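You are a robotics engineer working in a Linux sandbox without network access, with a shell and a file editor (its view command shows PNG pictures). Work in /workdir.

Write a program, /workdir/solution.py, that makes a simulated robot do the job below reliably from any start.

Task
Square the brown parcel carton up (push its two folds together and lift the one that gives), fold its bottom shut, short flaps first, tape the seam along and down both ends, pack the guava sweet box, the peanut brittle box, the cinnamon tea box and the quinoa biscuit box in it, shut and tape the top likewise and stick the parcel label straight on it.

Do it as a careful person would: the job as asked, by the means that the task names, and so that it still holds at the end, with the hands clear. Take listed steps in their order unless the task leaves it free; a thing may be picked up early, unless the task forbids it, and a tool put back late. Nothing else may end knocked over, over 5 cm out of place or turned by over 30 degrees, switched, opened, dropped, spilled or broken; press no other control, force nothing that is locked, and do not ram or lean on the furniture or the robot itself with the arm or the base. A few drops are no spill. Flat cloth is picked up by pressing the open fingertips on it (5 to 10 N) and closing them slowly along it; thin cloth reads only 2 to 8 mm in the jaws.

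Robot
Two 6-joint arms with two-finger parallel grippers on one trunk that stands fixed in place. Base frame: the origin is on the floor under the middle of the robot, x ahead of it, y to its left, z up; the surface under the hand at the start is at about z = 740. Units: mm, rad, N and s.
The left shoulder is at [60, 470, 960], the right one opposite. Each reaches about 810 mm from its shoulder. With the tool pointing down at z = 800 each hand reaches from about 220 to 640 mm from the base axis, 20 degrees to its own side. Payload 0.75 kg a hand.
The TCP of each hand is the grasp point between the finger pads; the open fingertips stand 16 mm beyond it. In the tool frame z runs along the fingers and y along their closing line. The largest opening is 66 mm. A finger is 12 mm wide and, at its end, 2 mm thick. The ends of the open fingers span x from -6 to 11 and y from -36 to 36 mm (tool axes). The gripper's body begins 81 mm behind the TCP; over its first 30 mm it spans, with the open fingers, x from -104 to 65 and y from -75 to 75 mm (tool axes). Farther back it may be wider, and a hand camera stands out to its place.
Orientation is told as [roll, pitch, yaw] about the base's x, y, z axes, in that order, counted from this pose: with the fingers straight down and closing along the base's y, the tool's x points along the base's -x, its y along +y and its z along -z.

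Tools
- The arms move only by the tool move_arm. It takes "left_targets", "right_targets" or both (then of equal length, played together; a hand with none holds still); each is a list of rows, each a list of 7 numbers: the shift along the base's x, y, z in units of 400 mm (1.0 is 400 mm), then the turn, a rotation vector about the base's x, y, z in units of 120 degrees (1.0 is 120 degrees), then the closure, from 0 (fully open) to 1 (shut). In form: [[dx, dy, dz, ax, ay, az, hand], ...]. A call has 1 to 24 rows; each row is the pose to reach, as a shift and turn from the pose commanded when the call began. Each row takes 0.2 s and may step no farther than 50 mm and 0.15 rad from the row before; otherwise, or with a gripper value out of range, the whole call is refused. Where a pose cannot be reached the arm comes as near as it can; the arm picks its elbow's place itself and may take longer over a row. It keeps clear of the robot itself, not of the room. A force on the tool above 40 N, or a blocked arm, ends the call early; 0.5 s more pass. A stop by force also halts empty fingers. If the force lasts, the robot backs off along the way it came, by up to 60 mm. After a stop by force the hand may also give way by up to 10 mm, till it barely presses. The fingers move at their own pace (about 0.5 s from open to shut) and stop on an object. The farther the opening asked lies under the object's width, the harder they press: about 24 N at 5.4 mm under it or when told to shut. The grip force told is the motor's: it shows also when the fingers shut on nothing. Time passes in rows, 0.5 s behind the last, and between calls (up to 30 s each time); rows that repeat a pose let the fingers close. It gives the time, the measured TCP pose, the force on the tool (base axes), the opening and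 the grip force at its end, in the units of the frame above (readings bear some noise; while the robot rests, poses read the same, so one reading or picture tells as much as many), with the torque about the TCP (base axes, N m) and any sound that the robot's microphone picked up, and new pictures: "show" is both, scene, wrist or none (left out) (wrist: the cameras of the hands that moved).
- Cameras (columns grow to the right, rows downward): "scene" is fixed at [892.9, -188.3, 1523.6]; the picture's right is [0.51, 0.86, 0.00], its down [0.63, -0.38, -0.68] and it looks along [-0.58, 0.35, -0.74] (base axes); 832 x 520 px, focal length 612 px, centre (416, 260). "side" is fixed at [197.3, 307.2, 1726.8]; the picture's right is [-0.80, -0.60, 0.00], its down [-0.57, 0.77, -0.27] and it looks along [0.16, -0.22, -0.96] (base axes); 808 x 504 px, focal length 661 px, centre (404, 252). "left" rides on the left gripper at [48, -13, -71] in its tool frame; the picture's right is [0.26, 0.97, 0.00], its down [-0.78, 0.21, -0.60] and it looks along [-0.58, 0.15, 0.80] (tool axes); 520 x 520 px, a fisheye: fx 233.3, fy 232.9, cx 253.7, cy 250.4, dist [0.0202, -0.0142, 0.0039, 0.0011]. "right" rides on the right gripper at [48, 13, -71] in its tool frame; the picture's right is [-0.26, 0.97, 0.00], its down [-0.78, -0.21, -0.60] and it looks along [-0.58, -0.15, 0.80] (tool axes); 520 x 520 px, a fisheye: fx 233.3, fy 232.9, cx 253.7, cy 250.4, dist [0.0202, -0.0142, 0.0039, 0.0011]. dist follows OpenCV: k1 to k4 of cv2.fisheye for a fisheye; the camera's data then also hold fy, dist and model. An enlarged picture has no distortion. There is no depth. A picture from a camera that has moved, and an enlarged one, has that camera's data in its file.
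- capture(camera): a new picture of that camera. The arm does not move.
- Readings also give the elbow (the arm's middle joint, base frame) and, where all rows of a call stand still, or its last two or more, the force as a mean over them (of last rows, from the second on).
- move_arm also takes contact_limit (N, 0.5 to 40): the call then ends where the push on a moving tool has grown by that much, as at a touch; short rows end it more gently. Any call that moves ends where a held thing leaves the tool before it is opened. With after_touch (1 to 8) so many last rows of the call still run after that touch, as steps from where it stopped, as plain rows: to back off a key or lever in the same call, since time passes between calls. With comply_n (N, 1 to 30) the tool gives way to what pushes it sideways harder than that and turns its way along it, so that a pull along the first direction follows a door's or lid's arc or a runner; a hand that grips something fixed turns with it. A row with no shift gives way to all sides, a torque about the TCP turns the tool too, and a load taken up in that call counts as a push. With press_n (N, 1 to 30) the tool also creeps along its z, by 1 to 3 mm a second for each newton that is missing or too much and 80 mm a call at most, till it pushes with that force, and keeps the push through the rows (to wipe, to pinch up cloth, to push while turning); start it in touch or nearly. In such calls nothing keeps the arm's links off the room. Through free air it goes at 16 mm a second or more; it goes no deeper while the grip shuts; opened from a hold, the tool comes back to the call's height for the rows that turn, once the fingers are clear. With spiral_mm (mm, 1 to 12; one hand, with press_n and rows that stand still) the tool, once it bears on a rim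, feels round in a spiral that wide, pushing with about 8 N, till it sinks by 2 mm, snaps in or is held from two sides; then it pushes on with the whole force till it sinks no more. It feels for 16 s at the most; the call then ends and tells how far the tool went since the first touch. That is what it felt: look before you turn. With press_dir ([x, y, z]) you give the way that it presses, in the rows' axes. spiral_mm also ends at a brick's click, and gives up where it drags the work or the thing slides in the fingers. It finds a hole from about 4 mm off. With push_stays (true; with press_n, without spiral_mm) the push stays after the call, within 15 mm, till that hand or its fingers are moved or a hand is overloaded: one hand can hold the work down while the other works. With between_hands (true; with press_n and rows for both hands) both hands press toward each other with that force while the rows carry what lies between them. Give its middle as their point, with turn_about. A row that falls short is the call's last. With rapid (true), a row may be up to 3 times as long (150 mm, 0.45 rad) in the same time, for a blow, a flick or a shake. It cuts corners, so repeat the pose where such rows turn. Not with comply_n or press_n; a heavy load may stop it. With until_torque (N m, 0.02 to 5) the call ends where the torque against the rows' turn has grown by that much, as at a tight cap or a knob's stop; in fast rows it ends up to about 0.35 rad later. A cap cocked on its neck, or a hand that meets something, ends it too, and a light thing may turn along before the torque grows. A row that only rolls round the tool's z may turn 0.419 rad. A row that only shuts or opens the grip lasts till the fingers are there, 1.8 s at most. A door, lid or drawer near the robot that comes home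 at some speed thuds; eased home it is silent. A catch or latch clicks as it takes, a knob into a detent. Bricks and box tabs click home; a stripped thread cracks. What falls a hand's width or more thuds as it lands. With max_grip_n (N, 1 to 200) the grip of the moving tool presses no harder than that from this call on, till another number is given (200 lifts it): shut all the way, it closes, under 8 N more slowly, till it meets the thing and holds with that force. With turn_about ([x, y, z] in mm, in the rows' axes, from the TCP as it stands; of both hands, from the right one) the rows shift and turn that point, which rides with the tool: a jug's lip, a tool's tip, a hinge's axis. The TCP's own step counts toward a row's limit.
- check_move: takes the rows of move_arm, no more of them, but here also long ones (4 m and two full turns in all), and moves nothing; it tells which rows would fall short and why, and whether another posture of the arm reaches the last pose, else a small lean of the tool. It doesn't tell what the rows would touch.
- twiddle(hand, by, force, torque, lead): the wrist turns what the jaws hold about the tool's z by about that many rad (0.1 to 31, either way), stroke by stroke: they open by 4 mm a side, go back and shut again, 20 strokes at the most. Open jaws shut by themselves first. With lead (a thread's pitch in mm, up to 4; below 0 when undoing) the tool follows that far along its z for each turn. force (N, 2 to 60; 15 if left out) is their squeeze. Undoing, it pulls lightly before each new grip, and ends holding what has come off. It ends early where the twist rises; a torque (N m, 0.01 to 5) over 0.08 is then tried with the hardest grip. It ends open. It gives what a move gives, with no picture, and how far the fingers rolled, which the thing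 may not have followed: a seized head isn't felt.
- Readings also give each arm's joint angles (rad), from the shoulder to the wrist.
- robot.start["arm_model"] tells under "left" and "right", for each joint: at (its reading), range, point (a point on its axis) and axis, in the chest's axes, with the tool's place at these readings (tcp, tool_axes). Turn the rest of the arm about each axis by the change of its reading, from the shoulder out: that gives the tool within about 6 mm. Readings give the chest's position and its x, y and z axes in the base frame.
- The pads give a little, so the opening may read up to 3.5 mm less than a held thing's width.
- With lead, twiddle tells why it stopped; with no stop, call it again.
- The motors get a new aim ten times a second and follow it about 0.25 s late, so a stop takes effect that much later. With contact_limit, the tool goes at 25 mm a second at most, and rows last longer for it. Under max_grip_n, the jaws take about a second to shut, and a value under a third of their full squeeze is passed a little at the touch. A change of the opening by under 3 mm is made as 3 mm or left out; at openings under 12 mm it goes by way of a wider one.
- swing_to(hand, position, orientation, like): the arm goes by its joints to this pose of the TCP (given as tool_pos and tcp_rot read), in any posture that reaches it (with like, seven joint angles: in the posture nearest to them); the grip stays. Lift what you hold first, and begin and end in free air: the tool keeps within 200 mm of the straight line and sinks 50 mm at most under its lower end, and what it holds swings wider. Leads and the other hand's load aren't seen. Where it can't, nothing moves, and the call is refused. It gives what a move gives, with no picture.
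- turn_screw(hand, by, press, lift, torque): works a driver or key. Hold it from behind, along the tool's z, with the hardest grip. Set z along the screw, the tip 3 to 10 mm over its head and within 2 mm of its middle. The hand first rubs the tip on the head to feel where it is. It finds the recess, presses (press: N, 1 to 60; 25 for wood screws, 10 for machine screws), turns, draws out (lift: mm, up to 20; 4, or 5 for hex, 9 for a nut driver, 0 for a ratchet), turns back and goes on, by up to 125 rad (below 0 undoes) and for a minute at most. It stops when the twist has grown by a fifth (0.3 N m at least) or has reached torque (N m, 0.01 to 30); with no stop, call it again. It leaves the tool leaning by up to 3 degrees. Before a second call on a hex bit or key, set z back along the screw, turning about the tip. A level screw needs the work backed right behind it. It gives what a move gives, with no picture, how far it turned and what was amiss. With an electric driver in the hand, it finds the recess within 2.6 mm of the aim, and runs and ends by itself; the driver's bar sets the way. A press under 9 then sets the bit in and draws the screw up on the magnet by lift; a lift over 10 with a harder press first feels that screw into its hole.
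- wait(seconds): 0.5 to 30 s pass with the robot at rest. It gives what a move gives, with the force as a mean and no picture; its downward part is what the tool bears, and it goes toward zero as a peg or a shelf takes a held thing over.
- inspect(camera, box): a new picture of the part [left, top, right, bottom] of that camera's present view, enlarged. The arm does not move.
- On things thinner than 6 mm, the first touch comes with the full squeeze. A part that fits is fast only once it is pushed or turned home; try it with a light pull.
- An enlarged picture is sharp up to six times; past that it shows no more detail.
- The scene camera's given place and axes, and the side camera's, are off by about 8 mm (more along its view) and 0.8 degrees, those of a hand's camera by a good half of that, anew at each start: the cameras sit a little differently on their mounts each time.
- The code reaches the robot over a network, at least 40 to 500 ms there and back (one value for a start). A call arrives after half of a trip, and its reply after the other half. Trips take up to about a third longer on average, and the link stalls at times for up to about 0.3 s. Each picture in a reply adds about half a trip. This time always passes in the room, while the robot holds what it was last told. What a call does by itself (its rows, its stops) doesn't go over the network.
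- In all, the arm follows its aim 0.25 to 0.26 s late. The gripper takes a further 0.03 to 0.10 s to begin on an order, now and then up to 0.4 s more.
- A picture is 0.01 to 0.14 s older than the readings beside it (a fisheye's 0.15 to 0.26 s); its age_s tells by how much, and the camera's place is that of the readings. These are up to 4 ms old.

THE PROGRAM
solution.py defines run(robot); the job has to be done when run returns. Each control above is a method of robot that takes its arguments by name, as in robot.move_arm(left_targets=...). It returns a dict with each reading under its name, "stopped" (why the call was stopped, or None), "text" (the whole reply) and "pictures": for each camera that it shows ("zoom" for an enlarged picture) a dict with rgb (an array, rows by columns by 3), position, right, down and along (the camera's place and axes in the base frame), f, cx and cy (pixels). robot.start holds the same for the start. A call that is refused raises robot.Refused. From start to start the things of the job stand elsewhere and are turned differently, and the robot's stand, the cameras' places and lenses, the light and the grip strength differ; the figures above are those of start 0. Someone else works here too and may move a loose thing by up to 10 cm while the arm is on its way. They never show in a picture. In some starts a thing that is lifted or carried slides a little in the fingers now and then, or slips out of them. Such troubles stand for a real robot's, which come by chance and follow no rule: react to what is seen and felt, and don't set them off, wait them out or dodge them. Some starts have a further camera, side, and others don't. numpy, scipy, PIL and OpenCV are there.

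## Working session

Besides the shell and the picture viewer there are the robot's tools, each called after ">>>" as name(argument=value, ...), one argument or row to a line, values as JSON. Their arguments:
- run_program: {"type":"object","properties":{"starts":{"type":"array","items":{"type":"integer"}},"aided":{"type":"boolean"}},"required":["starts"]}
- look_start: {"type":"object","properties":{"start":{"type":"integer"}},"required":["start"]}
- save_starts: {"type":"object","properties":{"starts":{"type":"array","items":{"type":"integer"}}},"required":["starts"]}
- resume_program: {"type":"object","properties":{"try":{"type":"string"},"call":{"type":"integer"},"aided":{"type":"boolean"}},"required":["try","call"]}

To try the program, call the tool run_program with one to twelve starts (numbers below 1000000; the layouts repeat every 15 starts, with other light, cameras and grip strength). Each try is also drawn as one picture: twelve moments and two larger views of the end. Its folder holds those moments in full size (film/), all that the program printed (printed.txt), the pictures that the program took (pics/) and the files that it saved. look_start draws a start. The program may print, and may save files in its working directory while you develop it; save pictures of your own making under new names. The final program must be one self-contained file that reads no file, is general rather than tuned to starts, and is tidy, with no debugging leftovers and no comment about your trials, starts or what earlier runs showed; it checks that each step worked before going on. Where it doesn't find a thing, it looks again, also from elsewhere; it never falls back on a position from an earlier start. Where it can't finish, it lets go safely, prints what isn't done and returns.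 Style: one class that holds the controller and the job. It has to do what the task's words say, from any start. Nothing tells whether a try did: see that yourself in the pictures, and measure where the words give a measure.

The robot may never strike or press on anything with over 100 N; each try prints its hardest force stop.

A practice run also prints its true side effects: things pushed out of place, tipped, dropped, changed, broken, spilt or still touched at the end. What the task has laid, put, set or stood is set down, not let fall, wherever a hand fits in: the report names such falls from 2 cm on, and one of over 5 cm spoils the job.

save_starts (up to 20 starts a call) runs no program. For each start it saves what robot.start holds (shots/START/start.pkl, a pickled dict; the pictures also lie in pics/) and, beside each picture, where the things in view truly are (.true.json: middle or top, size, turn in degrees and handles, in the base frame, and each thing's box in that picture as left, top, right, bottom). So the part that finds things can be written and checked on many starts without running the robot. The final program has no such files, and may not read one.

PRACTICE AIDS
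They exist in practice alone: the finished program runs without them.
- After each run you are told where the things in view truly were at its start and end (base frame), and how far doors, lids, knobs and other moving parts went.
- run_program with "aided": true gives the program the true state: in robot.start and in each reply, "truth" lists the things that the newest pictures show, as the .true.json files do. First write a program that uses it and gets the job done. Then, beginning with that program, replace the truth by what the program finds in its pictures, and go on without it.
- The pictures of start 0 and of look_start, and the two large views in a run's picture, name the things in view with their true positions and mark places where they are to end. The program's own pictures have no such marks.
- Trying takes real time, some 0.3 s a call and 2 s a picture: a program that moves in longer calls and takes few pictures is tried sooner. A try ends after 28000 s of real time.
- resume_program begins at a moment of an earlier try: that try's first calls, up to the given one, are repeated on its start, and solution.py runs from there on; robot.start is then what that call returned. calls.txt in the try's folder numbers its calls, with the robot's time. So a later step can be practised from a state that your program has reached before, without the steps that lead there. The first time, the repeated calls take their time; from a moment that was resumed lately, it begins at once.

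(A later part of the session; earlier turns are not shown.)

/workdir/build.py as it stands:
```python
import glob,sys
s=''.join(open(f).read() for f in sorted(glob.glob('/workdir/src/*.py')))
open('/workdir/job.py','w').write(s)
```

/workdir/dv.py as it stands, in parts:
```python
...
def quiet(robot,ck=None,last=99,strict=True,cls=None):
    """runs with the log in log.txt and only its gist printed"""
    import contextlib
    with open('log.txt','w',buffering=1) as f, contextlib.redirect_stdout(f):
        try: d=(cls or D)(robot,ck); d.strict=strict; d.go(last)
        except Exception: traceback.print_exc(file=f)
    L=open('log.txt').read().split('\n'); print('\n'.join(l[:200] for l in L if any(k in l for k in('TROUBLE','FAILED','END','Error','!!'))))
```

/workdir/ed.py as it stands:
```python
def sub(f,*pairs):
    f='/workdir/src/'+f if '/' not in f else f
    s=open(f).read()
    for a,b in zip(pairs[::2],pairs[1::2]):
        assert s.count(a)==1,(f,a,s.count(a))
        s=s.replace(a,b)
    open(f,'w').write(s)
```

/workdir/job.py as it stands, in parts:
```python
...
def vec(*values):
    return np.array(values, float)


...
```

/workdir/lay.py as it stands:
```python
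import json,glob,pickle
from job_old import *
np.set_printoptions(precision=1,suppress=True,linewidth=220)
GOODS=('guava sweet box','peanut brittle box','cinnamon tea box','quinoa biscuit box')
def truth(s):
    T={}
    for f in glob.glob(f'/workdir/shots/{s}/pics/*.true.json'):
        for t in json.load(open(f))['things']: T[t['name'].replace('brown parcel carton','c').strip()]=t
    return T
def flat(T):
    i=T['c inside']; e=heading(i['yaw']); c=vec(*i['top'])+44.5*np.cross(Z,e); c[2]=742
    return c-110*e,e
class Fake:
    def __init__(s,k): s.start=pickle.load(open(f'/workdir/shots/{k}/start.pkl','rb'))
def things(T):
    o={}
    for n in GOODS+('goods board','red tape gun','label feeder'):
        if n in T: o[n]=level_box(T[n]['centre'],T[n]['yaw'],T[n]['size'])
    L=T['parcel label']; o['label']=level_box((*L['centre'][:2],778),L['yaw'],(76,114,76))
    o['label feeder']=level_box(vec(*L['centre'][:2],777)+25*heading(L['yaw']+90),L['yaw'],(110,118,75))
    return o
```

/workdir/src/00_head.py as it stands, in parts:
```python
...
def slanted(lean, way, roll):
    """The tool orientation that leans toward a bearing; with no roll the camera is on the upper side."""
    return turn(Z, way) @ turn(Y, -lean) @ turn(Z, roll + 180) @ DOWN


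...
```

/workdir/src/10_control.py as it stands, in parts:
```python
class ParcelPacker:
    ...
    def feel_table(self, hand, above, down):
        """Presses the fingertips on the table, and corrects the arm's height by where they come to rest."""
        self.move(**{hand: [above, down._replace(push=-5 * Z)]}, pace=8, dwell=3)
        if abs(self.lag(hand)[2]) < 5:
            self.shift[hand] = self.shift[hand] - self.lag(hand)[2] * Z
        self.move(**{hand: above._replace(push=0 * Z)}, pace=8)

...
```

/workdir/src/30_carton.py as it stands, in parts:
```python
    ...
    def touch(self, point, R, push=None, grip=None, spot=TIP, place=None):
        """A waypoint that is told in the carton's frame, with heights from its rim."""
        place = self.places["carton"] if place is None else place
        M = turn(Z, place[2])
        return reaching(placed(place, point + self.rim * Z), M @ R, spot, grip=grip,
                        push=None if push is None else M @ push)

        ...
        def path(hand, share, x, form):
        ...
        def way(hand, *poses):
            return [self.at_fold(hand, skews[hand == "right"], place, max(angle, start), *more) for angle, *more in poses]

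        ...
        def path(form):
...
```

```bash
cd /workdir; cat src/30_carton.py
```

```text
    # ------------------------------------------------------------------ squaring and turning the carton

    def touch(self, point, R, push=None, grip=None, spot=TIP, place=None):
        """A waypoint that is told in the carton's frame, with heights from its rim."""
        place = self.places["carton"] if place is None else place
        M = turn(Z, place[2])
        return reaching(placed(place, point + self.rim * Z), M @ R, spot, grip=grip,
                        push=None if push is None else M @ push)

    def square(self):
        """Brings the flat carton to where both hands get at its folds, and opens it. Tells whether it is square."""
        angles = (2, 20, 40, 55, 70, 84, 96)
        angle = angles[self.locate("carton", [tube_shape(a) for a in angles])]
        if angle > 80:
            return True
        place = self.places["carton"]

        def room(hand, spot, beat=-np.inf):
            poses = [(angle, 0, 7, 55), (angle, 0, 7), *((more, 0) for more in (angle, 30, 55, 90, 140) if more >= angle)]
            return max((self.room(hand, [self.at_fold(hand, skew, spot, *pose) for pose in poses],
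                                  ("carton", "table", *HANDS), SHUT, beat=beat) - abs(skew) / 30, skew) for skew in (0, -30, 30))

        rooms, skews = zip(*(room(h, place) for h in HANDS))
        best = min(*rooms, place[0] + 0.6 * min(place[2], 0) - 378) + 3, None
        if angle == 2 and best[0] < 9:
            spots = np.array([(x - 0.6 * min(yaw, 0), y, yaw)
                              for x, y, yaw in product((390, 405, 420, 440), range(170, 320, 10), (-33, -25, -15, -5, 5))])
            for spot in spots[np.argsort(np.linalg.norm((spots - place) * vec(1, 1, 4), axis=1))]:
                sweep = (place + (spot - place) * f for f in (0.5, 0.75, 1))
                score = min(18, *(self.free_space("carton", there, tube_shape(2)) + 5 for there in sweep))
                for h in HANDS:
                    score = min(score, room(h, spot, best[0])[0]) if score > best[0] else score
                best = max(best, (score, spot), key=lambda pair: pair[0])
        if best[1] is None:
            self.push_folds(angle, skews)
        else:
            self.slide(best[1])
        return False

    def slide(self, goal):
        """Slides the flat carton between two fingertips to a place, or half the way if they have no room for more."""
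        place = self.places["carton"]

        def path(hand, share, x, form):
            inward, steps = side_of(hand) * Y, []
            for f, gap, up, force in ((0, 10, 70, 0), (0, 9, 8, 0), (0, 7, 0, 0), (0, -3, 0, 0), (0, 0, 0, 6), (0.33, 0, 0, 6),
                                      (0.67, 0, 0, 6), (1, 0, 0, 6), (1, 0, 0, 0), (1, 8, 2, 0), (1, 10, 70, 0)):
                now = place + (goal - place) * f * share
                steps.append(self.touch(vec(x, 0, up + 4 + 1.5 * side_of(hand)) - (186 + gap) * inward, turn(Z, -now[2]) @ slanted(*form),
                                        force * inward, SHUT, place=now))
            return steps

        def forms(hand):
            return product((28, 15, 42, 56), [side_of(hand) * way for way in (90, 60, 30, 0)], (180, 135, 225, 90, 270))

        checks = dict(skip=("carton", *HANDS), grip=SHUT)
        share, x, form = self.choose("right", lambda form: path("right", *form),
                                     product((1, 0.5), (-15, -95), forms("right")), 8.0, **checks)
        paths = [path("left", share, x, self.choose("left", lambda form: path("left", share, x, form), forms("left"), **checks)),
                 path("right", share, x, form)]
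        for h, steps in zip(HANDS, paths):
            self.travel(h, steps)
        self.confirm("carton", HANDS)
        self.move(*(steps[1] for steps in paths), pace=15)
        self.move(*(steps[2:-1] for steps in paths), pace=7)
        self.move(*(steps[-1] for steps in paths))
        self.note("carton", place + (goal - place) * share, tube_shape(2))

    def at_fold(self, hand, skew, place, angle, force, gap=0.0, rise=0.0):
        """The waypoint at which a hand's fingertips press on its fold, with the walls at an angle (degrees).
        They meet it at the very crease, or the flat carton would lock. Past the square the left fold is lifted."""
        wall, skew = min(angle, 90), skew * np.interp(angle, (30, 80), (1, 0))
        c, s = np.cos(np.radians(wall)), np.sin(np.radians(wall))
        gap += abs(skew) / 20
        left, right = vec(0, 112 + 75 * c + gap, 0.5), vec(0, -112 - 75 * c - gap, 3.8 + 150 * s + wall / 90)
        left = vec(0, -108, 4) + turn(X, angle - wall) @ (left - vec(0, -108, 4))
        way, shift = unit(right - left), vec(0, DRIFT * (c - 1), rise)
        if hand == "left":
            R = slanted(np.interp(angle, (40, 85), (32, 45)), skew - 90, -90)
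            return self.touch(left + shift, R, force * (way if angle > 90 else -Y), SHUT, place=place)
        return self.touch(right + shift, slanted(28 + 0.42 * wall, skew + 90, 90), -force * way, SHUT, place=place)

    def push_folds(self, start, skews):
        """Pushes the two folds together, lifts the right one, and bends on so far that the walls spring back square."""
        place = self.places["carton"] - 6 * heading(self.places["carton"][2] + 90)

        def way(hand, *poses):
            return [self.at_fold(hand, skews[hand == "right"], place, max(angle, start), *more) for angle, *more in poses]

        def both(*poses, **options):
            self.move(*(way(h, *poses) for h in HANDS), **options)

        for h, gap in zip(HANDS, (13, 0)):
            self.travel(h, way(h, (2, 0, gap, 55), (2, 0), (90, 0), (140, 0)))
        self.confirm("carton", HANDS)
        self.feel_table("right", *(self.touch(vec(40, -198, z), slanted(18, skews[1] + 90, 90)) for z in (28, 0.6)))
        self.settle("right", *way("right", (2, 0, 0, 20), (2, 0)))
        self.move(way("left", (2, 0, 13, 8)), pace=15)
        self.move(way("left", (2, 0, 12), (2, 0, -3)), pace=3, dwell=2)
        if start < 30:
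            both((2, 4), (2, 8), dwell=4)
            both((5, 8), (6, 12), (6, 14), (11, 14), pace=2, dwell=1)
        both((20, 12), (30, 9), (45, 7), pace=7, dwell=1)
        if abs((self.lag("left") - self.lag("right")) @ unit(self.pose("left")[0] - self.pose("right")[0]) - 1) > 12:
            raise Trouble("the folds do not give")
        both((55, 7), (65, 6), (75, 6), (90, 5), pace=7, dwell=1)
        both((100, 6), (110, 6), pace=7, dwell=1)
        both((120, 6), (130, 6), (140, 6), pace=7, dwell=2)
        both((130, 5), (120, 4), (110, 3), (100, 3), (90, 2), pace=7, dwell=1)
        both((90, 0, 25), (90, 0, 35, 50), pace=10)
        self.note("carton", place - DRIFT * heading(place[2] + 90), tube_shape(84))

    def raising(self, place, rim, goal):
        """The waypoints with which the left hand stands the lying carton up."""
        pinch, middle = vec(-71.5, -6 * (rim == INVERTED), 155), placed(place, 79 * Z)

        def path(form):
            R = tool_axes(heading(form[0]), y=form[1] * Z)
            steps = [self.touch(pinch - back * R[:, 2] + up * Z, turn(heading(form[0] + 90), 9) @ R, grip=OPEN, place=place)
                     for back, up in ((66 / R[0, 2], 17), (25, 16), (0, 0))]
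            level = self.touch(pinch, R, place=place)
            for f, up in ((0, 25), (0.2, 22), (0.4, 22), (0.6, 22), (0.8, 22), (1, 18), (1, -1)):
                now, tilt = place + (goal - place) * f, np.radians(90 * f)
                M = turn(Z, now[2]) @ turn(Y, 90 * f) @ turn(Z, -place[2])
                centre = placed(now, (up + (rim - 50.5) * np.sin(tilt) + 79 * np.cos(tilt)) * Z)
                steps.append(Step(centre + M @ (level.p - middle), M @ level.R))
            return steps + [Step(steps[-1].p - 95 * steps[-1].R[:, 2], steps[-1].R)]

        return path(self.choose("left", path, product((25, 35, 15, 0, -15, 45), (1, -1)), skip=("carton", "right")))

    def stand_up(self, lying, rim, goal):
        """Takes the lying carton by its upper near flap and stands it on its far end. Tells whether it stands."""
        standing = standing_shape(rim, 0, 0, 0, 0)
        if self.locate("carton", [lying, standing]) == 1:
            self.rim = rim
            return True
        self.rim = 0.0
        steps = self.raising(self.places["carton"], rim, goal)
        self.make_way("right")
        self.travel("left", steps)
        self.confirm("carton", ["left"])
        self.move(steps[1:3], pace=15, dwell=2)
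        self.grasp("left", "carton", 1.0, 9.0)
        self.move(steps[3], pace=6)
        self.move(steps[4:-2], pace=20, dwell=2)
        self.move(steps[-2], pace=5, dwell=2)
        self.release("left", 0.6)
        self.move(steps[-1])
        self.note("carton", goal, standing)
        return False

    def tip_over(self):
        """Lays the inverted carton on its side, open end near, between both hands. Tells whether it lies."""
        lying = tube_shape(90, 179.0)
        if self.locate("carton", [standing_shape(INVERTED, 90, 90, 90, 90), lying]) == 1:
            return True

        def path(hand, form):
            inward, steps = side_of(hand) * Y, []
            for tilt, up, gap, force in ((0, 30, 30, 0), (0, 0, 8, 0), (0, 0, 0, 9), (0, 15, 0, 9), (15, 15, 0, 9),
                                         (30, 15, 0, 9), (45, 15, 0, 9), (60, 15, 0, 9), (75, 15, 0, 9), (90, 15, 0, 9),
                                         (90, -2, 0, 9), (90, 0, 3, 0), (90, 20, 30, 0)):
                height = up + 126.5 * np.cos(np.radians(tilt)) + 79 * np.sin(np.radians(tilt)) - INVERTED
                side = turn(Y, tilt + form[1]) @ -Z
                R = tool_axes(inward - side * np.tan(np.radians(form[0])), x=side)
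                point = height * Z + turn(Y, tilt) @ vec(-44, 0, 15) - (114 + gap + form[0] / 10) * inward
                steps.append(self.touch(point, R, force * inward, 0.3, FINGERTIP * Z))
            return steps

        paths = []
        for h in HANDS:
            forms = product((0, 12), range(-45, 315, 30))
            paths.append(path(h, self.choose(h, lambda form: path(h, form), forms, skip=("carton", *HANDS), grip=0.3)))
            self.travel(h, paths[-1])
        for part, pace in ((slice(1, 2), 15), (slice(2, 3), 3), (slice(3, 4), 6), (slice(4, 10), 12), (slice(10, 11), 5),
                           (slice(11, 12), 3), (slice(12, 13), 15)):
            self.move(*(steps[part] for steps in paths), pace=pace, spin=0.08, dwell=1)
        self.note("carton", self.places["carton"], lying)
        return False

    def shift_carton(self, goal, flap):
        """Slides the standing carton to a place by a flap that stands up."""
        place, shape, out = self.places["carton"], self.shapes["carton"], vec(*FLAPS[flap], 0)
        pinch = out * vec(77, 112, 0) + 26 * Z
        way = turn(Z, -place[2]) @ vec(*(goal - place)[:2], 0)
        drag = (0.7 + 0.5 * len(self.packed)) * unit(way)

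        def path(form):
            R, M = tool_axes(leaning(np.cross(Z, out), form[0]), y=form[1] * out), turn(Z, goal[2] - place[2])
            return [self.touch(pinch - 85 * R[:, 2], R, grip=0.4), self.touch(pinch, R),
                    self.touch(way + M @ pinch, M @ R, drag), self.touch(way + M @ (pinch - 85 * R[:, 2]), M @ R)]

        steps = path(self.choose("left", path, product((0, -20, 20), (1, -1)), skip=("carton", "right")))
        self.travel("left", steps)
        self.move(steps[1], pace=12, dwell=1)
        self.grasp("left", "carton", 1.0, 6.0)
        self.move([Step(push=steps[2].push), steps[2], Step(push=0 * Z)], pace=8, spin=0.05, dwell=1)
        self.release("left", 0.4)
        self.move(steps[3])
        self.note("carton", goal, shape)

    # ------------------------------------------------------------------ flaps

    def on(self, flap, angle, radius, R, off=1.0, along=0.0, force=0.0, down=0.0):
        """The waypoint at which the shut fingers push on a flap."""
        point, normal = on_flap(flap, angle, radius, along)
        return self.touch(point + off * normal, R, -force * normal - down * Z, SHUT)

    def centred(self, goal, flap):
        """Tells whether the standing carton is at a place; slides it there if not."""
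        off = self.places["carton"] - goal
        if np.linalg.norm(off[:2]) < 12 and abs(off[2]) < 5:
            return True
        self.shift_carton(goal, flap)
        return False

    def fold_short(self):
        """Folds both short flaps in, each against the other's push. Tells whether they are."""
        states = ((0, 0), (45, 45), (45, 0), (0, 45))
        state = states[self.locate("carton", [standing_shape(self.rim, *angles, 0, 0) for angles in states])]
        if all(state):
            return True
        if not self.centred(STATION, "near" if state[0] else "left"):
            return False
        paths = []
        for h, R in zip(HANDS, (slanted(25, -90, -90), slanted(55, 90, 0))):
            paths.append([self.on(h, 0, 62, R, 24), self.on(h, 0, 62, R, 8)]
                         + [self.on(h, angle, radius - angle / 30, R, 2, force=2 + angle / 45) for angle, radius, _ in FLAP_ARC]
                         + [self.on(h, 50, 50, R, 2), self.on(h, 30, 80, R, 30), self.on(h, 0, 100, R, 25)])
            self.travel(h, paths[-1])
        self.move(*(steps[1:-3] for steps in paths), pace=5, dwell=2)
        self.move(*(steps[-3:] for steps in paths), pace=15)
        self.note("carton", self.places["carton"], standing_shape(self.rim, 45, 45, 0, 0))
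        return False

    def crease_short(self, flap):
        """Bends a short flap on into the carton, so that it stays low: one finger pushes it, the other backs the wall."""
        self.locate("carton")
        steps = [self.touch(vec(35, (width / 2 - outer) * side_of(flap), up), slanted(18, 0, 180), -force * Z, 1 - width / 66)
                 for outer, width, up, force in ((125, 55, 105, 0), (125, 55, 52, 0), (123, 55, -11, 3), (118, 55, -18, 4),
                                                 (116, 47, -25, 5), (115, 39, -30, 5), (114, 31, -34, 5))]
        self.travel("left", steps)
        self.move(steps[1], pace=20)
        self.move(steps[2], pace=7, dwell=1)
        if self.lag("left")[2] > 6:
            raise Trouble("a finger has come down on the rim")
        self.move(steps[3:], pace=6, dwell=3)
        bent = self.lag("left")[2] < 10 and self.width("left") < 38
        self.move([steps[3], steps[2], steps[0]], pace=12)
        angles = (SHORT_REST, 45 if flap == "left" else SHORT_REST)
        self.note("carton", self.places["carton"], standing_shape(self.rim, *angles, 0, 0))
        return bent

    def fold_long(self):
        """Folds the long flaps over the short ones, which the open left fingers hold down meanwhile."""
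        states = ((0, 0), (0, LONG_REST), (LONG_REST, LONG_REST))
        shapes = [standing_shape(self.rim, SHORT_REST, SHORT_REST, *angles) for angles in states]
        state = states[self.locate("carton", shapes)]
        if state[0]:
            return True
        if not self.centred(STATION, "far" if state[1] else "near"):
            return False
        wedge, upright, near, far = vec(46, 0, -6), slanted(6, 0, 180), slanted(60, 60, 210), slanted(38, -114, 225)
        over = self.touch(wedge - 115 * upright[:, 2], upright, 0 * Z, OPEN)
        near_arc = [self.on("near", angle, radius, near, 1, -62, force) for angle, radius, force in FLAP_ARC]
        far_arc = [self.on("far", angle, radius, far, 1, -15, force, 1) for angle, radius, force in FLAP_ARC]
        self.travel("left", [over, self.touch(wedge, upright), *far_arc])
        self.travel("right", [self.on("near", 0, 62, near, 18, -62), *near_arc])
        self.move(self.touch(wedge - 30 * upright[:, 2], upright))
        self.move(self.touch(wedge, upright, -Z), pace=5, dwell=2)
        for step in near_arc:
            self.move(Step(push=-step.push * vec(1, 1, 0) - Z), step, pace=6)
        self.move(right=Step(push=-10 * Z), dwell=2)
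        self.note("carton", self.places["carton"], shapes[1])
        if self.lag("right")[2] > 12:
            raise Trouble("the near flap is jammed")
        self.move(Step(grip=0.3), dwell=2)
        self.move(over._replace(grip=0.3), pace=15)
        self.move([self.on("far", 0, radius, far, off, -15) for radius, off in ((100, -15), (96, 12), (62, 12))])
        for step in far_arc:
            self.move(step, Step(push=-0.7 * step.push * vec(1, 1, 0) - 10 * Z), pace=6)
        self.move(Step(push=-6 * Z), dwell=2)
        if self.lag("left")[2] > 12:
            raise Trouble("the far flap is jammed")
        self.move(*([self.on(flap, 50, 52, R, 2, along), self.on(flap, 45, 70, R, 38, along)]
                    for flap, R, along in (("far", far, -15), ("near", near, -62))), pace=10)
        self.note("carton", self.places["carton"], shapes[2])
        return False
```

```bash
cd /workdir; cat src/40_tape.py src/50_pack.py src/60_run.py
```

```text
    # ------------------------------------------------------------------ tape

    def taped(self):
        """Looks at the seam from both ends and tells for each half whether tape covers it and runs down the end."""
        shapes = [standing_shape(self.rim, 90, 90, angle, angle) for angle in (90, LONG_REST)]
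        if self.locate("carton", shapes) == 1:
            return False, False
        place, views = self.places["carton"], []
        for h in HANDS:
            self.watch(h, placed(place, vec(0, -70 * side_of(h), self.rim)), 270, place[2] + 90 * side_of(h), (45, 58))
            views.append(self.look(h))
        return tuple(self.tape_shows(view, -side_of(h)) for h, view in zip(HANDS, views))

    def tape_shows(self, view, end):
        spots = [(y, 2) for y in range(5, 106, 10)] + [(114, -z) for z in (8, 18, 28, 38)]
        points = np.array([[[x, end * y, self.rim + z] for x in range(-60, 61, 6)] for y, z in spots], float)
        pixels = project(view, placed(self.places["carton"], points)).astype(np.float32)
        red, _, blue = cv2.remap(view["rgb"], pixels, None, cv2.INTER_LINEAR).astype(float).transpose(2, 0, 1)
        depth = np.log((red + 8) / (blue + 8))
        beside = np.median(np.c_[depth[:, :4], depth[:, -4:]], axis=1)
        self.bands = np.minimum(depth[:, 8:10].mean(1), depth[:, 11:13].mean(1)) - beside
        return bool(np.all(self.bands > 0.12))

    def take_gun(self):
        """Takes the gun by its handle; it droops till the handle's end rests on the gripper."""
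        def path(form):
            place = self.places["gun"]
            return [Step(placed(place, GUN_GRASP + up * Z), slanted(form[1], place[2] + form[0], 0)) for up in (85, 0)]

        self.locate("gun", hands=["left"])
        forms = product((0, 4, -4, 8, -8), (42, 34, 50, 26))
        above, grasp = path(self.choose("left", path, forms, 10.0, skip=("gun",)))
        self.travel("left", [above._replace(grip=0.2), grasp])
        self.confirm("gun", ["left"])
        self.move(grasp, pace=12, dwell=2)
        self.grasp("left", "gun", 16, 27, (above, grasp))
        self.hold, self.holding["left"] = GUN_HOLD, self.holding["left"]._replace(down=unit((-0.15, 0, 1)))
        origin, axes = gun_in_hand(self.hold)
        self.load["left"] = np.c_[origin + GUN_BALLS[:, :3] @ axes.T, GUN_BALLS[:, 3]]
        del self.things["gun"]
        self.move(above._replace(push=GUN_WEIGHT * Z), pace=12)

    def see_gun(self):
        """Sees by its red hub how the gun sits in the hand."""
        view = self.look("left")
        red, (p, R) = self.evidence(view, COLOURS["gun"]), view["tool"]
        hub = np.array([[GUN_HUB + 37.5 * heading(degrees) for degrees in range(0, 360, 15)]])

        def merit(hold):
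            origin, axes = gun_in_hand(hold)
            return (self.agreement([view], [red], p + (origin + hub @ axes.T) @ R.T)
                    - 40 * np.sum(((hold - GUN_HOLD) / vec(12, 3, 4, 5)) ** 2))

        self.quality, self.hold = self.climb(merit, self.hold, vec(4, 2, 2, 2), 0.25)
        if self.quality < 2000:
            raise Trouble("the tape gun has shifted in the hand")

    def roll(self, y, z, slant, force=0.0, normal=Z):
        """The waypoint that has the gun's roller over the seam, its handle slanted to the left by some degrees."""
        origin, axes = gun_in_hand(self.hold)
        gun = turn(Y, np.interp(slant, (-24, -12), (-4, 0))) @ turn(X, -slant) @ np.stack([-Z, -Y, -X], 1)
        return self.touch(vec(0, y, z), gun @ axes.T, GUN_WEIGHT * Z - force * normal, spot=origin + axes @ GUN_ROLLER)

    def tape(self):
        """Tapes the halves of the seam that lack tape. Tells whether none does."""
        halves = self.taped()
        if all(halves):
            return True
        self.take_gun()
        for done, half in zip(halves, (self.tape_left, self.tape_right)):
            if not done:
                half()
                self.move(right=[Step(self.aimed("right")[0] + 15 * Z, push=0 * Z),
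                                 Step(self.aimed("right")[0] + vec(-15, -35, 55))], pace=12)
                self.note("carton", self.places["carton"], standing_shape(self.rim, 90, 90, 90, 90))
        self.put_back("left")
        return False

    def tape_left(self):
        """The right hand holds both flaps down; the roller runs from the middle to the left end and down it."""
        hold, R = vec(0, -88, 2), slanted(54, 90, 0)
        down = [self.touch(hold + vec(0, back, up), R, -force * Z, grip)
                for back, up, force, grip in ((-20, 95, 0, 0.05), (0, 52, 0, 0.05), (0, 35, 2, 0.05), (0, 18, 4, 0.2),
                                              (0, 0, 10, 0.3))]
        self.travel("left", [self.roll(150, 110, 20), self.roll(0, 14, 10), self.roll(124, -48, 85)])
        self.see_gun()
        self.travel("right", down)
        self.move(right=down[1], pace=15)
        self.move(right=down[2:], pace=6, dwell=2)
        if self.lag("right")[2] > 12:
            raise Trouble("the flaps do not go down")
        self.move([self.roll(40, 60, 12), self.roll(4, 26, 10)], pace=20)
        self.move(self.roll(4, 14, 10, 6), pace=4, dwell=1)
        self.move([self.roll(80, 14, 10, 6), self.roll(104, 14, 40, 6)], pace=6, spin=0.06, dwell=1)
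        edge = [(vec(0, np.sin(a), np.cos(a)), slant, force)
                for a, slant, force in ((0, 55, 4), (0.52, 65, 3), (1.05, 75, 3), (1.57, 85, 5))]
        self.move([self.roll(109 + 14.5 * n[1], 14.5 * n[2], slant, force, n) for n, slant, force in edge],
                  pace=3, spin=0.06, dwell=1)
        self.move([self.roll(123, z, 85, 6, Y) for z in (-8, -48)], pace=4, dwell=1)
        self.move([self.roll(150, -46, 75), self.roll(200, 20, 50), self.roll(240, 70, 25)], pace=12)

    def tape_right(self):
        """The right hand holds the near flap; the roller runs up the right end, then on along the seam."""
        def twist():
            return vec(*self.reading["left_wrist_torque"]) @ self.pose("left")[1][:, 2]

        hold, R = vec(-58, -75, 2), slanted(58, 48, 20)
        down = [self.touch(hold + vec(back, back, up), R, -force * Z, 0.7)
                for back, up, force in ((-15, 50, 0), (0, 12, 0), (0, 0, 12))]
        self.travel("left", [self.roll(150, 110, 20), self.roll(0, 40, 10), self.roll(-134, -46, -24)])
        self.see_gun()
        self.travel("right", down)
        self.move(right=down[1:], pace=7, dwell=2)
        self.move([self.roll(*where) for where in ((0, 45, 10), (-100, 34, 0), (-135, 22, -12), (-140, -13, -24),
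                                                   (-134, -46, -24))], pace=15, dwell=1)
        free, y = twist(), -110.0
        self.move(self.roll(y, -46, -24, 8, -Y), pace=3, dwell=1)
        for z in (-46, -46, -34, -22, -10, 0):
            y += np.clip(3.5 * (5 - (free - twist()) / 0.1), -4, 6)
            self.move(self.roll(y, z, -24, 8, -Y), pace=3, dwell=1)
        self.move([self.roll(-130, 2, -24), self.roll(-122, 20, -10), self.roll(-104, 22, 5)], pace=6)
        self.move(self.roll(-104, 14, 10, 6), pace=3, dwell=1)
        self.move(self.roll(35, 14, 10, 6), pace=8, dwell=1)
        self.move([self.roll(45, 42, 10), self.roll(120, 100, 20), self.roll(220, 110, 20)], pace=15)

    # ------------------------------------------------------------------ packing

    @staticmethod
    def by_box(box, form, up=0.0, aside=0 * Z, grip=None):
        """The waypoint at which a hand holds a box: form is its lean, the end it faces and its shift from the middle."""
        lean, end, shift = form
        along, top = end * box.axes[:, 0], box.axes[:, 2]
        R = tool_axes(along * np.tan(np.radians(lean)) - top, x=along)
        return reaching(box.centre - shift * along + (box.half[2] - 20) * top + up * Z + aside, R, FINGERTIP * Z, grip=grip)

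    def box_at(self, name, place, foot):
        return level_box(placed(place, (foot + GOODS[name][2] / 2) * Z), place[2], GOODS[name])

    def slot(self, name, form):
        """The waypoints that lower a box, tilted clear of the flaps, into its quarter of the carton."""
        far, left = list(product((1, -1), (1, -1)))[list(GOODS).index(name)]
        place, half = self.places["carton"], vec(*GOODS[name]) / 2
        M = turn(Z, place[2]) @ turn(Y, -21 * far)
        foot = placed(place, vec(19 * far, 48 * left, CARTON_FLOOR))
        box = Box(foot + M @ vec(far * half[1], 0, half[2]), M @ turn(Z, 90 * left), half)
        return [self.by_box(box, (form[0], 1, form[2]), up, out * far * heading(place[2]))
                for up, out in ((205, -10), (140, -10), (105, 5), (85, 5), (55, -4), (35, -4), (12, 0), (-1, 0))]

    def carry(self, hand, name, box, form, steps):
        """Takes a box and sets it down along some waypoints."""
        grasp = [self.by_box(box, form, 60, grip=OPEN), self.by_box(box, form)]
        self.travel(hand, grasp)
        self.confirm(name, [hand])
        self.move(**{hand: grasp[1]}, pace=12, dwell=2)
        width = GOODS[name][1]
        self.grasp(hand, name, width - 7, width + 5, grasp, max_grip_n=8)
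        del self.things[name]
        ends = [box.centre + end * (box.half[0] - 20) * box.axes[:, 0] for end in (1, -1)]
        self.load[hand] = np.c_[(ends - grasp[1].p) @ grasp[1].R, (32, 32)]
        self.move(**{hand: self.by_box(box, form, 60)}, pace=15)
        self.travel(hand, steps)
        self.move(**{hand: steps[1:-1]}, pace=12, dwell=1)
        self.move(**{hand: steps[-1]}, pace=4, dwell=2)
        self.release(hand, 1 - (width + 7) / 66)
        self.move(**{hand: [Step(steps[-1].p + 30 * Z), steps[0]]}, pace=15)

    def pack(self, name):
        """Brings a box a step nearer to its place in the carton. Tells whether it is there."""
        self.locate("carton")
        if not self.centred(PACKING, "left"):
            return False
        finder = "left" if self.places[name][1] > 20 else "right"
        self.make_way(HANDS[finder == "left"])
        foot = (BOARD, 0.0)[self.locate(name, [goods_shape(name, BOARD), goods_shape(name, 0.0)], [finder])]
        box, forms = self.box_at(name, self.places[name], foot), [(10, 1, 12), (10, -1, 12)]

        def room(hand, box, form):
            return self.room(hand, [self.by_box(box, form, 60), self.by_box(box, form)], (name, *HANDS), OPEN, True, 0)

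        form = max(forms, key=lambda form: room("left", box, form))
        if room("left", box, form) < 5:
            self.hand_over(name, box, lambda box: max(room("left", box, form) for form in forms), room)
            return False
        self.make_way("right")
        self.carry("left", name, box, form, self.slot(name, form))
        self.packed.append(name)
        return True

    def hand_over(self, name, box, suits, room):
        """The right hand sets a box down where the left one can take it."""
        spots = [vec(*spot) for spot in product((385, 410), (90, 70, 110, 50), (100, 70, 130))]
        spots = [spot for spot in spots if self.free_space(name, spot, goods_shape(name, 0.0)) > 8]
        boxes = [(spot, self.box_at(name, spot, 0.0)) for spot in spots]
        boxes = [(suits(there), spot, there) for spot, there in boxes]
        best = -np.inf, None
        for shift, lean, end in product((0, 16, -16), (0, 15, -15, 28, -28), (1, -1)):
            here = room("right", box, (lean, end, shift))
            for (fits, spot, there), other in product(boxes, (1, -1)):
                if min(here, fits, 8) > best[0]:
                    score = min(here, fits, 8, room("right", there, (lean, other, shift)))
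                    best = max(best, (score, ((lean, end, shift), spot, there, (lean, other, shift))), key=lambda t: t[0])
        if best[0] < 0:
            raise Trouble(f"neither hand can take the {name}")
        form, spot, there, last = best[1]
        self.make_way("left")
        self.carry("right", name, box, form, [self.by_box(there, last, up) for up in (60, 12, -1)])
        self.note(name, spot, goods_shape(name, 0.0))

    # ------------------------------------------------------------------ label

    @staticmethod
    def label_pinch(form, pitch):
        """The tool's orientation in the label's frame: form is the hand, its skew (degrees) and its upper finger."""
        return turn(Y, pitch) @ tool_axes(heading(form[1]), y=form[2] * Z)

    def label_taking(self, form):
        place = self.places["label"]
        R, spot = turn(Z, place[2]) @ self.label_pinch(form, 15), placed(place, vec(-43, 0, LABEL_HEIGHT))
        return ([reaching(spot - back * R[:, 2] + up * Z, R, grip=0.55) for back, up in ((50, 10), (25, 0), (0, 0))]
                + [reaching(spot - back * heading(place[2]) + up * Z, R) for back, up in ((10, 3), (40, 15), (45, 110))])

    def label_laying(self, form):
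        way = side_of(form[0])
        return [self.touch(vec(LABEL_SPOT, way * y, z), turn(Z, 90 * way) @ self.label_pinch(form, pitch))
                for y, z, pitch in ((-27, 90, 15), (-27, 50, 15), (-35, 32, 20), (-40, 17, 26), (-43, 11, 28),
                                    (-85, 10, 28), (-130, 60, 28))]

    def stick_label(self):
        """One hand draws the label off its feeder and lays it on the top, while the other pins it there."""
        self.locate("carton")
        self.make_way("left")
        self.locate("label", hands=["right"])

        def room(form):
            return min(20, self.ease(form[0], self.label_laying(form))[0],
                       self.room(form[0], self.label_taking(form), ("label", *HANDS), 0.55)) - 0.3 * abs(form[1])

        form = max(product(HANDS, range(-30, 31, 5), (1, -1)), key=room)
        hand, other, steps = form[0], HANDS[form[0] == "left"], self.label_taking(form)
        self.make_way(other)
        self.travel(hand, steps)
        self.confirm("label", [hand])
        self.move(**{hand: steps[1:3]}, pace=8, dwell=2)
        self.grasp(hand, "label", -1.0, 4.0)
        self.load[hand] = np.array([[*(self.label_pinch(form, 15).T @ vec(x, y, -0.5 * x)), 25]
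                                    for x, y in product((35, 80), (-20, 20))])
        for step, pace in zip(steps[3:], (2, 5, 15)):
            self.move(**{hand: step}, pace=pace)
        steps = self.label_laying(form)
        self.travel(hand, steps)
        self.move(**{hand: steps[1]}, pace=12)
        self.move(**{hand: steps[2:5]}, pace=3, dwell=2)
        self.load[hand] = np.zeros((0, 4))
        pin = self.pressing(other, vec(LABEL_SPOT, 35 * side_of(hand), 0))
        self.travel(other, pin)
        self.move(**{other: pin[1:]}, pace=6, dwell=2)
        self.release(hand, 0.8)
        self.move(**{hand: steps[5]}, pace=3)
        self.move(**{hand: steps[6]}, pace=15)
        self.move(**{other: [pin[1], pin[0]]}, pace=15)
        self.make_way("right")
        for x, y in product((23, -23), (45, 0, -45)):
            press = self.pressing("left", vec(LABEL_SPOT + x, y * np.sign(x), 0), 30)
            self.travel("left", press)
            self.move(press[1:], pace=6, dwell=2)
            self.move([press[1], press[0]], pace=15)
        return True

    def pressing(self, hand, spot, above=50.0):
        """The waypoints with which the shut fingertips press on a spot of the top."""
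        def path(form):
            return [self.touch(spot + up * Z, slanted(*form), -force * Z, SHUT) for up, force in ((above, 0), (12, 0), (2, 7))]

        forms = product((15, 35, 55, 62, 68), [side_of(hand) * way for way in (90, 75, 60)], (180, 0, 90, 270))
        return path(self.choose(hand, path, forms, skip=("carton",), grip=SHUT))

    # ------------------------------------------------------------------ the job

    def grasp(self, hand, name, least, most, origin=None, **options):
        self.move(**{hand: Step(grip=SHUT)}, dwell=6, **options)
        if not least <= self.width(hand) <= most:
            raise Trouble(f"the {hand} hand has missed the {name}")
        self.holding[hand] = Held(name, self.width(hand), -self.aimed(hand)[1][2], origin)

    def release(self, hand, grip):
        self.holding.pop(hand, None)
        self.load[hand] = np.zeros((0, 4))
        self.move(**{hand: Step(grip=grip)}, dwell=3, max_grip_n=200)

    def put_back(self, hand):
        """Sets what a hand holds down where it was taken."""
        name, width, _, (above, grasp) = self.holding[hand]
        self.travel(hand, [above._replace(grip=None), grasp])
        self.move(**{hand: grasp._replace(p=grasp.p + Z, push=0 * Z)}, pace=6, dwell=2)
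        self.release(hand, max(OPEN, 1 - (width + 24) / 66))
        self.move(**{hand: above._replace(grip=None)}, pace=15)
        self.note(name, self.places[name], self.shapes[name])

    def make_way(self, hand):
        self.travel(hand, [Step(vec(300, -400 * side_of(hand), 1100), DOWN, OPEN)])

    def withdraw(self):
        """After a mishap: the hands go back the way they came, and put back what they still hold."""
        trail, self.trail = self.trail, []
        for rows in reversed(trail):
            ends = {h: np.argmin([np.abs(q - self.aim[h]).max() for q, _, _ in path]) for h, path in rows.items()}
            self.play({h: path[max(ends.values())::-1] + path[:1] for h, path in rows.items()}, {})

    def until(self, step, tries):
        """Repeats a step till it tells that its work is done."""
        reason, self.mishaps = "it does not come out right", 0
        for _ in range(tries):
            try:
                if step():
                    return
            except Trouble as trouble:
                reason, self.mishaps = str(trouble), self.mishaps + 1
                self.withdraw()
        raise Trouble(reason)

    def steps(self):
        """What has to be done, the step that does it and how often that may be taken."""
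        def shut(end):
            return [(f"fold the {end}'s short flaps", self.fold_short, 6),
                    *((f"crease the {end}'s {h} flap", lambda h=h: self.crease_short(h), 3) for h in HANDS),
                    (f"fold the {end}'s long flaps", self.fold_long, 6), (f"tape the {end}", self.tape, 5)]

        return [("find the things", self.survey, 2), ("square the carton", self.square, 10),
                ("stand it bottom up", lambda: self.stand_up(tube_shape(84), INVERTED, STATION), 5), *shut("bottom"),
                ("lay it on its side", self.tip_over, 4),
                ("stand it upright", lambda: self.stand_up(tube_shape(90, 179.0), UPRIGHT, PACKING), 5),
                *((f"pack the {name}", lambda name=name: self.pack(name), 8) for name in GOODS), *shut("top"),
                ("stick the label on", self.stick_label, 3)]

    def work(self):
        steps = self.steps()
        for done, (_, step, tries) in enumerate(steps):
            try:
                self.until(step, tries)
            except Trouble as trouble:
                print(f"Stopped, since {trouble}. Not done:", "; ".join(what for what, *_ in steps[done:]))
                break
        for h in HANDS:
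            self.make_way(h)


def run(robot):
    ParcelPacker(robot).work()
```

```bash
cd /workdir; cat dv.py; cat dry.py; cat dryall.sh; cat lg.sh; cat ed.py
```

```text
"""dev wrapper: logging, checkpoints, truth"""
import sys,time,pickle,os,glob,copy,traceback
sys.path.insert(0,'/workdir')
from job import *
np.set_printoptions(precision=1,suppress=True,linewidth=220)
DRY=bool(os.environ.get('DRY'))
NOCK=('robot','t0','T','strict')
def true_place(T,name):
    if name=='gun':
        g=T.get('red tape gun'); return g and vec(*(g['centre']+turn(Z,g['yaw'])@vec(-86.5,-17,0))[:2],g['yaw'])
    if name=='label':
        g=T.get('parcel label'); return g and vec(*g['centre'][:2],g['yaw']+90)
    if name in GOODS:
        g=T.get(name); return g and vec(*g['centre'][:2],g['yaw'])
    th=next((T[k]['now'] if 'back' not in k else 180-T[k]['now'] for k in('c left wall','c right wall','c back wall') if k in T),90); t=np.radians(th)
    s=vec(-np.cos(t),np.sin(t),0); o=vec(np.sin(t),np.cos(t),0)
    mid={'front':-75*s-2*Y,'back':75*s+2*Y,'left':110*X+2*o,'right':-110*X-2*o}; m=[];w=[]
    for k,p in mid.items():
        n='c' if k=='front' else f'c {k} wall'
        if n in T: m.append(p); w.append(T[n]['centre'])
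        for e,sg in(('top',1),('bottom',-1)):
            n=f'c {k} {e} flap'
            if n in T: m.append(p+sg*Z*(50.5 if k in('front','back') else 47)); w.append(T[n]['pivot'])
    if len(m)<3: return None
    m=np.array(m); w=np.array(w,float); R=Rotation.align_vectors(w-w.mean(0),m-m.mean(0))[0].as_matrix()
    return vec(*(w.mean(0)-R@m.mean(0))[:2],bearing(R[:,0])-90)
def angles(T):
    g=lambda k:('%.0f'%T[k]['now'] if k in T else '?')
    return f"wall {g('c left wall')}/{g('c right wall')} "+' '.join(e[0]+':'+','.join(g(f'c {w} {e} flap') for w in('left','right','front','back')) for e in('bottom','top'))
class D(ParcelPacker):
    strict=True
    def __init__(s,robot,ck=None):
        s.t0=time.time(); s.T={}; s.ncall=0; s.stage=0; super().__init__(robot)
        if ck:
            f=ck if ck.endswith(('.ck','.pkl')) else None
            for g in ([] if f else glob.glob(f'/workdir/runs/*/{ck}*.ck')):
                r=pickle.load(open(g,'rb'))['reading']
                if np.abs(vec(*r['left_tool_pos'],*r['right_tool_pos'])-vec(*robot.start['left_tool_pos'],*robot.start['right_tool_pos'])).max()<.6 and abs(r['clock']-robot.start['clock'])<1.5: f=g
            print('resume',f); st=pickle.load(open(f,'rb')); s.__dict__.update(st[2] if f.endswith('pkl') else st); s.reading=robot.start
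    def say(s,*a): print(f'{s.ncall:4d}',*a)
    def call(s,name,**a):
        r=super().call(name,**a); s.ncall+=1
        if name!='capture': s.T={}
        for t in r.get('truth') or []: s.T[t['name'].replace('brown parcel carton','c').strip()]=t
        if r.get('stopped'): s.say('!!',r['stopped'])
        heard=[l for l in r.get('text','').split('\n') if 'heard' in l]
        if name=='move_arm':
            with open('moves.txt','a') as f:
                fr=sys._getframe(1)
                while fr.f_code.co_name in('play','move','call'): fr=fr.f_back
                print(s.ncall,fr.f_code.co_name,fr.f_lineno,*heard,end=' ',file=f)
            s.pending=[h for h in HANDS if h+'_targets' in a]
        return r
    def play(s,rows,options):
        try: super().play(rows,options)
        finally:
            with open('jl.pkl','ab') as f:
                for h in rows: pickle.dump((s.ncall,h,s.aim[h],s.slack[h],s.push[h],s.trim[h],s.joints(h),len(s.load[h]),sys._getframe(2).f_code.co_name,np.array([r[0] for r in rows[h]])),f)
            with open('moves.txt','a') as f:
                M=turn(Z,-s.places['carton'][2]) if 'carton' in s.places else np.eye(3); o=placed(s.places.get('carton',(0,0,0)),s.rim*Z)
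                for h in rows:
                    p,R=s.pose(h); print('|',h[0],M@(p+R@TIP-o),'lag',M@s.lag(h),'F',M@vec(*s.reading[h+'_wrist_force']),'w',s.width(h),end=' ',file=f)
                print(file=f)
    def look(s,hand):
        v=super().look(hand); v['n']=s.ncall
        ok,png=cv2.imencode('.png',v['rgb'][...,::-1])
        pickle.dump(({k:x for k,x in v.items() if k!='rgb'},png,s.state(),dict(s.T)),open(f'view{s.ncall:04d}.pkl','wb')); return v
    def peek(s,tag,save=False):
        r=s.call('capture',camera='scene'); t=true_place(s.T,'carton'); o=''
        if t is not None:
            M=turn(Z,-t[2])
            for h in HANDS: p,R=s.pose(h); o+=f' {h[0]} {M@(p+R@TIP-placed(t,s.rim*Z))}'
        s.say(tag,t,angles(s.T),o)
        if save: cv2.imwrite(f'{tag}.png',r['pictures']['scene']['rgb'][...,::-1])
    def state(s): return {k:v for k,v in s.__dict__.items() if k not in NOCK}|{'reading':{k:v for k,v in s.reading.items() if k not in('pictures','truth')}}
    def find(s,name,views,shapes,radius=130.0):
        pickle.dump((name,[v['n'] for v in views],shapes,radius,s.state(),dict(s.T),sys._getframe(1).f_code.co_name),open(f'find{s.ncall:04d}{name[:2]}.pkl','wb'))
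        old=s.places[name]; i=super().find(name,views,shapes,radius); t=true_place(s.T,name); e=''
        if t is not None: e=s.places[name]-t; e[2]=wrap(e[2],180)
        s.say(' ',sys._getframe(1).f_code.co_name[:4],name[:6],i,s.places[name],'moved',s.places[name]-old,'err',e,'q%.0f s%.0f'%(100*s.quality,100*s.share),angles(s.T) if name=='carton' and s.T else '')
        return i
    def slide(s,g): s.say('  slide',s.places['carton'],g); super().slide(g)
    def push_folds(s,a,k): s.say('  folds',s.places['carton'],a,k); super().push_folds(a,k)
    def see_gun(s):
        try: super().see_gun()
        finally: s.say('  hold',s.hold,'%.0f'%s.quality)
    def tape_shows(s,view,end):
        r=super().tape_shows(view,end); s.say('  tape',r,np.round(100*s.bands).astype(int)); return r
    def withdraw(s):
        s.say('TROUBLE',sys.exc_info()[1],[(f.name,f.lineno) for f in traceback.extract_tb(sys.exc_info()[2])][1:4])
        if s.strict and not any(k in str(sys.exc_info()[1]) for k in('moved','not give')): raise StopIteration
        super().withdraw()
    def go(s,last=99):
        steps=s.steps(); what='end'
        try:
            while s.stage<min(len(steps),last):
                what,step,tries=steps[s.stage]; s.say(f'== {s.stage} {what} t={s.reading["clock"]:.0f}/{time.time()-s.t0:.0f}')
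                if not DRY: pickle.dump(s.state(),open(f's{s.stage:02d}_{s.ncall}.ck','wb'))
                s.until(step,tries); s.stage+=1
            if not DRY: pickle.dump(s.state(),open(f's{s.stage:02d}_{s.ncall}.ck','wb'))
            if s.stage==len(steps): [s.make_way(h) for h in HANDS]
        except (Trouble,StopIteration) as e: s.say('FAILED',what,e)
        s.say('END stage',s.stage,f't={s.reading["clock"]:.0f}')
def quiet(robot,ck=None,last=99,strict=True,cls=None):
    """runs with the log in log.txt and only its gist printed"""
    import contextlib
    with open('log.txt','w',buffering=1) as f, contextlib.redirect_stdout(f):
        try: d=(cls or D)(robot,ck); d.strict=strict; d.go(last)
        except Exception: traceback.print_exc(file=f)
    L=open('log.txt').read().split('\n'); print('\n'.join(l[:200] for l in L if any(k in l for k in('TROUBLE','FAILED','END','Error','!!'))))
import os,sys,io,contextlib
os.environ['DRY']='1'
from dv import *
import lay
from multiprocessing import Pool
class Dry(D):
    def joints(s,h): return s.aim[h] if hasattr(s,'aim') and h in s.aim else s.read_joints(h)
    def sync(s,h): pass
    def look(s,h): return dict(hand=h)
    def tour(s): s.move(*(Step(vec(330,-300*side_of(h),1040),DOWN,joints=True) for h in HANDS)); return []
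    def find(s,name,views,shapes,radius=130.):
        if s.stage==0: p=true_place(s.T0,name); p[2]=wrap(p[2],180); s.note(name,p,shapes[0]); return 0
        if name=='carton' and JIT: s.note(name,s.places[name]+s.rng.uniform(-1,1,3)*JIT*vec(1,1,.4),s.shapes[name])
        return next((i for i,x in enumerate(shapes) if x.shape==s.shapes[name].shape and np.allclose(x,s.shapes[name])),len(shapes)-1)
    def confirm(s,*a): pass
    def see_gun(s): pass
    def tape_shows(s,v,e): return True
    def width(s,h): return 66*(1-s.grip[h])
    def grasp(s,h,name,*a,**k): s.move(**{h:Step(grip=1-(a[0]+a[1])/132)}); s.holding[h]=Held(name,40,-s.aimed(h)[1][2],a[2] if len(a)>2 else None)
    def play(s,rows,options):
        s.ncall+=1; worst=(999,'',''); lim=(999,)
        for i in range(len(next(iter(rows.values())))):
            for h,path in rows.items(): s.aim[h],s.grip[h],s.push[h]=path[i]
            for h in rows:
                worst=min(worst,(*min((g,n) for n,g in s.clearances(h,s.aim[h],skip=('carton',),fingers=False).items()),h)); q=s.aim[h]
                lim=min(lim,(150*np.minimum(q-JOINT_RANGE[:,0],JOINT_RANGE[:,1]-q).min(),'lim',h),(605.9-np.linalg.norm(s.arm_chain(h,q)[0][3]-s.shoulder(h)),'reach',h))
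        fr=sys._getframe(1)
        while fr.f_code.co_name in('play','move','call'): fr=fr.f_back
        for w in (worst,lim):
            if w[0]<8 and not (w[1] in('table','board') and len(s.load[w[2]])) and w[1]!='tilt' and not (w[1]=='label' and fr.f_code.co_name=='stick_label') and not (w[1]=='gun' and fr.f_code.co_name in('take_gun','grasp','release','put_back')): s.say('   near %.0f'%w[0],*w[1:],fr.f_code.co_name,fr.f_lineno)
        s.reading=dict(s.reading,clock=s.reading['clock']+.2*(i+1)+1.0,left_wrist_torque=[0,0,0])
        if 'tape_right'==fr.f_code.co_name and np.linalg.norm(s.push['left'][:2])>5: s.reading['left_wrist_torque']=list(-.5*s.pose('left')[1][:,2])
JIT=float(os.environ.get('JIT',0))
def one(k):
    f=(glob.glob(f'/workdir/runs/054_start{k}/views.pkl')+glob.glob(f'/workdir/runs/011_start{k}/views.pkl'))[0]
    o=io.StringIO()
    with contextlib.redirect_stdout(o):
        R=lay.Fake(k); R.Refused=KeyError; d=Dry(R); d.T0=pickle.load(open(f,'rb'))[4]; d.rng=np.random.default_rng(k); d.go(int(os.environ.get('LAST',99)))
    return o.getvalue()
if __name__=='__main__':
    ks=[int(a) for a in sys.argv[1:]] or range(15)
    for k,o in zip(ks,Pool(2).map(one,ks)):
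        print('--- start',k); print(o if len(ks)==1 else '\n'.join(l for l in o.split('\n') if '==' not in l and l))
cd /workdir; python3 build.py && OMP_NUM_THREADS=1 python3 dry.py "$@" > /tmp/dry.txt; awk '/^---/{s=$3} /TROUBLE/{print s,$0} /END/{e=e" "s":"$4} END{print e}' /tmp/dry.txt | cut -c1-220
awk '/^---/{s=$3} /near/{k=$4" "$5" "$6" "$7" "$8; if(last[k]!=s){n[k]=n[k]" "s}; last[k]=s; if(!(k in m)||$3<m[k])m[k]=$3} END{for(k in n)print k,"min",m[k],"in",n[k]}' /tmp/dry.txt | sort
# lg.sh run [grep pattern for moves]
cd /workdir/runs; for d in $1_start*; do echo "--- $d"; if [ -z "$2" ]; then sed -n '9,$p' $d/log.txt | cut -c1-170; else grep -E "$2" $d/moves.txt | sed 's/  */ /g; s/\[ /[/g; s/ w 0.0//g' | cut -c1-200; fi; done
def sub(f,*pairs):
    f='/workdir/src/'+f if '/' not in f else f
    s=open(f).read()
    for a,b in zip(pairs[::2],pairs[1::2]):
        assert s.count(a)==1,(f,a,s.count(a))
        s=s.replace(a,b)
    open(f,'w').write(s)
```

```bash
cd /workdir; python3 - <<'E'
from ed import sub
sub('30_carton.py','''        self.feel_table("right", *(self.touch(vec(40, -198, z), slanted(18, skews[1] + 90, 90)) for z in (28, 0.6)))
''','''        if start == 2:
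            self.feel_table("right", *way("right", (2, 0, 9, 20), (2, 0, 9, -8.3)))
''','poses = [(angle, 0, 7, 55), (angle, 0, 7), *','poses = [(angle, 0, 7, 55), (angle, 0, 7, -8), *')
E
cat > solution.py <<'E'
import sys; sys.path.insert(0,'/workdir')
from dv import *
def run(robot): quiet(robot,last=7)
E
LAST=7 bash dryall.sh
```

```text
1   18 TROUBLE the right hand cannot reach [318.  87. 818.] [('square', 956), ('push_folds', 83), ('push_folds', 1015)]
 0:7 1:1 2:7 3:7 4:7 5:7 6:7 7:7 8:7 9:7 10:7 11:7 12:7 13:7 14:7
background left both 1012  min 5 in  2
gun left push_folds 1020  min 4 in  2
gun left push_folds 1021  min 3 in  2
peanut brittle box right both min 7 in  14
peanut brittle box right feel_table min 1 in  9 14
peanut brittle box right settle min 7 in  14
reach left stand_up 1070  min 6 in  4 5
shoulder left slide 986  min -4 in  7
```

```bash
cd /workdir; python3 - <<'E'
from ed import sub
sub('30_carton.py','(2, 0, 9, 20), (2, 0, 9, -8.3)','(2, 0, 7, 20), (2, 0, 7, -8.3)')
E
LAST=7 bash dryall.sh
```

```text
1   18 TROUBLE the right hand cannot reach [318.  87. 818.] [('square', 956), ('push_folds', 83), ('push_folds', 1015)]
 0:7 1:1 2:7 3:7 4:7 5:7 6:7 7:7 8:7 9:7 10:7 11:7 12:7 13:7 14:7
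background left both 1012  min 5 in  2
gun left push_folds 1020  min 4 in  2
gun left push_folds 1021  min 3 in  2
peanut brittle box right both min 7 in  14
peanut brittle box right feel_table min 1 in  9 14
peanut brittle box right settle min 7 in  14
reach left stand_up 1070  min 6 in  4 5
shoulder left slide 986  min -4 in  7
```

```bash
cd /workdir; python3 - <<'E'
from ed import sub
sub('30_carton.py','zip(HANDS, (13, 0))','zip(HANDS, (13, 7))')
E
LAST=7 bash dryall.sh; grep -A12 'start 1$' /tmp/dry.txt
```

```text
1   18 TROUBLE the right hand cannot reach [315.  81. 818.] [('square', 956), ('push_folds', 83), ('push_folds', 1015)]
 0:7 1:1 2:7 3:7 4:7 5:7 6:7 7:7 8:7 9:7 10:7 11:7 12:7 13:7 14:7
background left both 1012  min 5 in  2
gun left push_folds 1020  min 4 in  2
gun left push_folds 1021  min 3 in  2
peanut brittle box right both min 7 in  14
peanut brittle box right feel_table min 1 in  9 14
peanut brittle box right settle min 7 in  14
reach left stand_up 1070  min 6 in  4 5
shoulder left slide 986  min -4 in  7
--- start 1
   3   slide [449.5 281.6  -0.7] [405. 270. -25.]
  10   slide [427.2 275.8 -12.9] [405. 270. -25.]
  17   folds [405. 270. -25.] 2 (30, -30)
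  18 TROUBLE the right hand cannot reach [315.  81. 818.] [('square', 956), ('push_folds', 83), ('push_folds', 1015)]
  18 FAILED square the carton 
  18 END stage 1 t=65
--- start 2
   3   slide [382.2 232.5  -3.5] [420. 230. -25.]
  11   folds [420. 230. -25.] 2 (30, -30)
  18    near 4 gun left push_folds 1020
  19    near 3 gun left push_folds 1021
  28    near 5 background left both 1012
```

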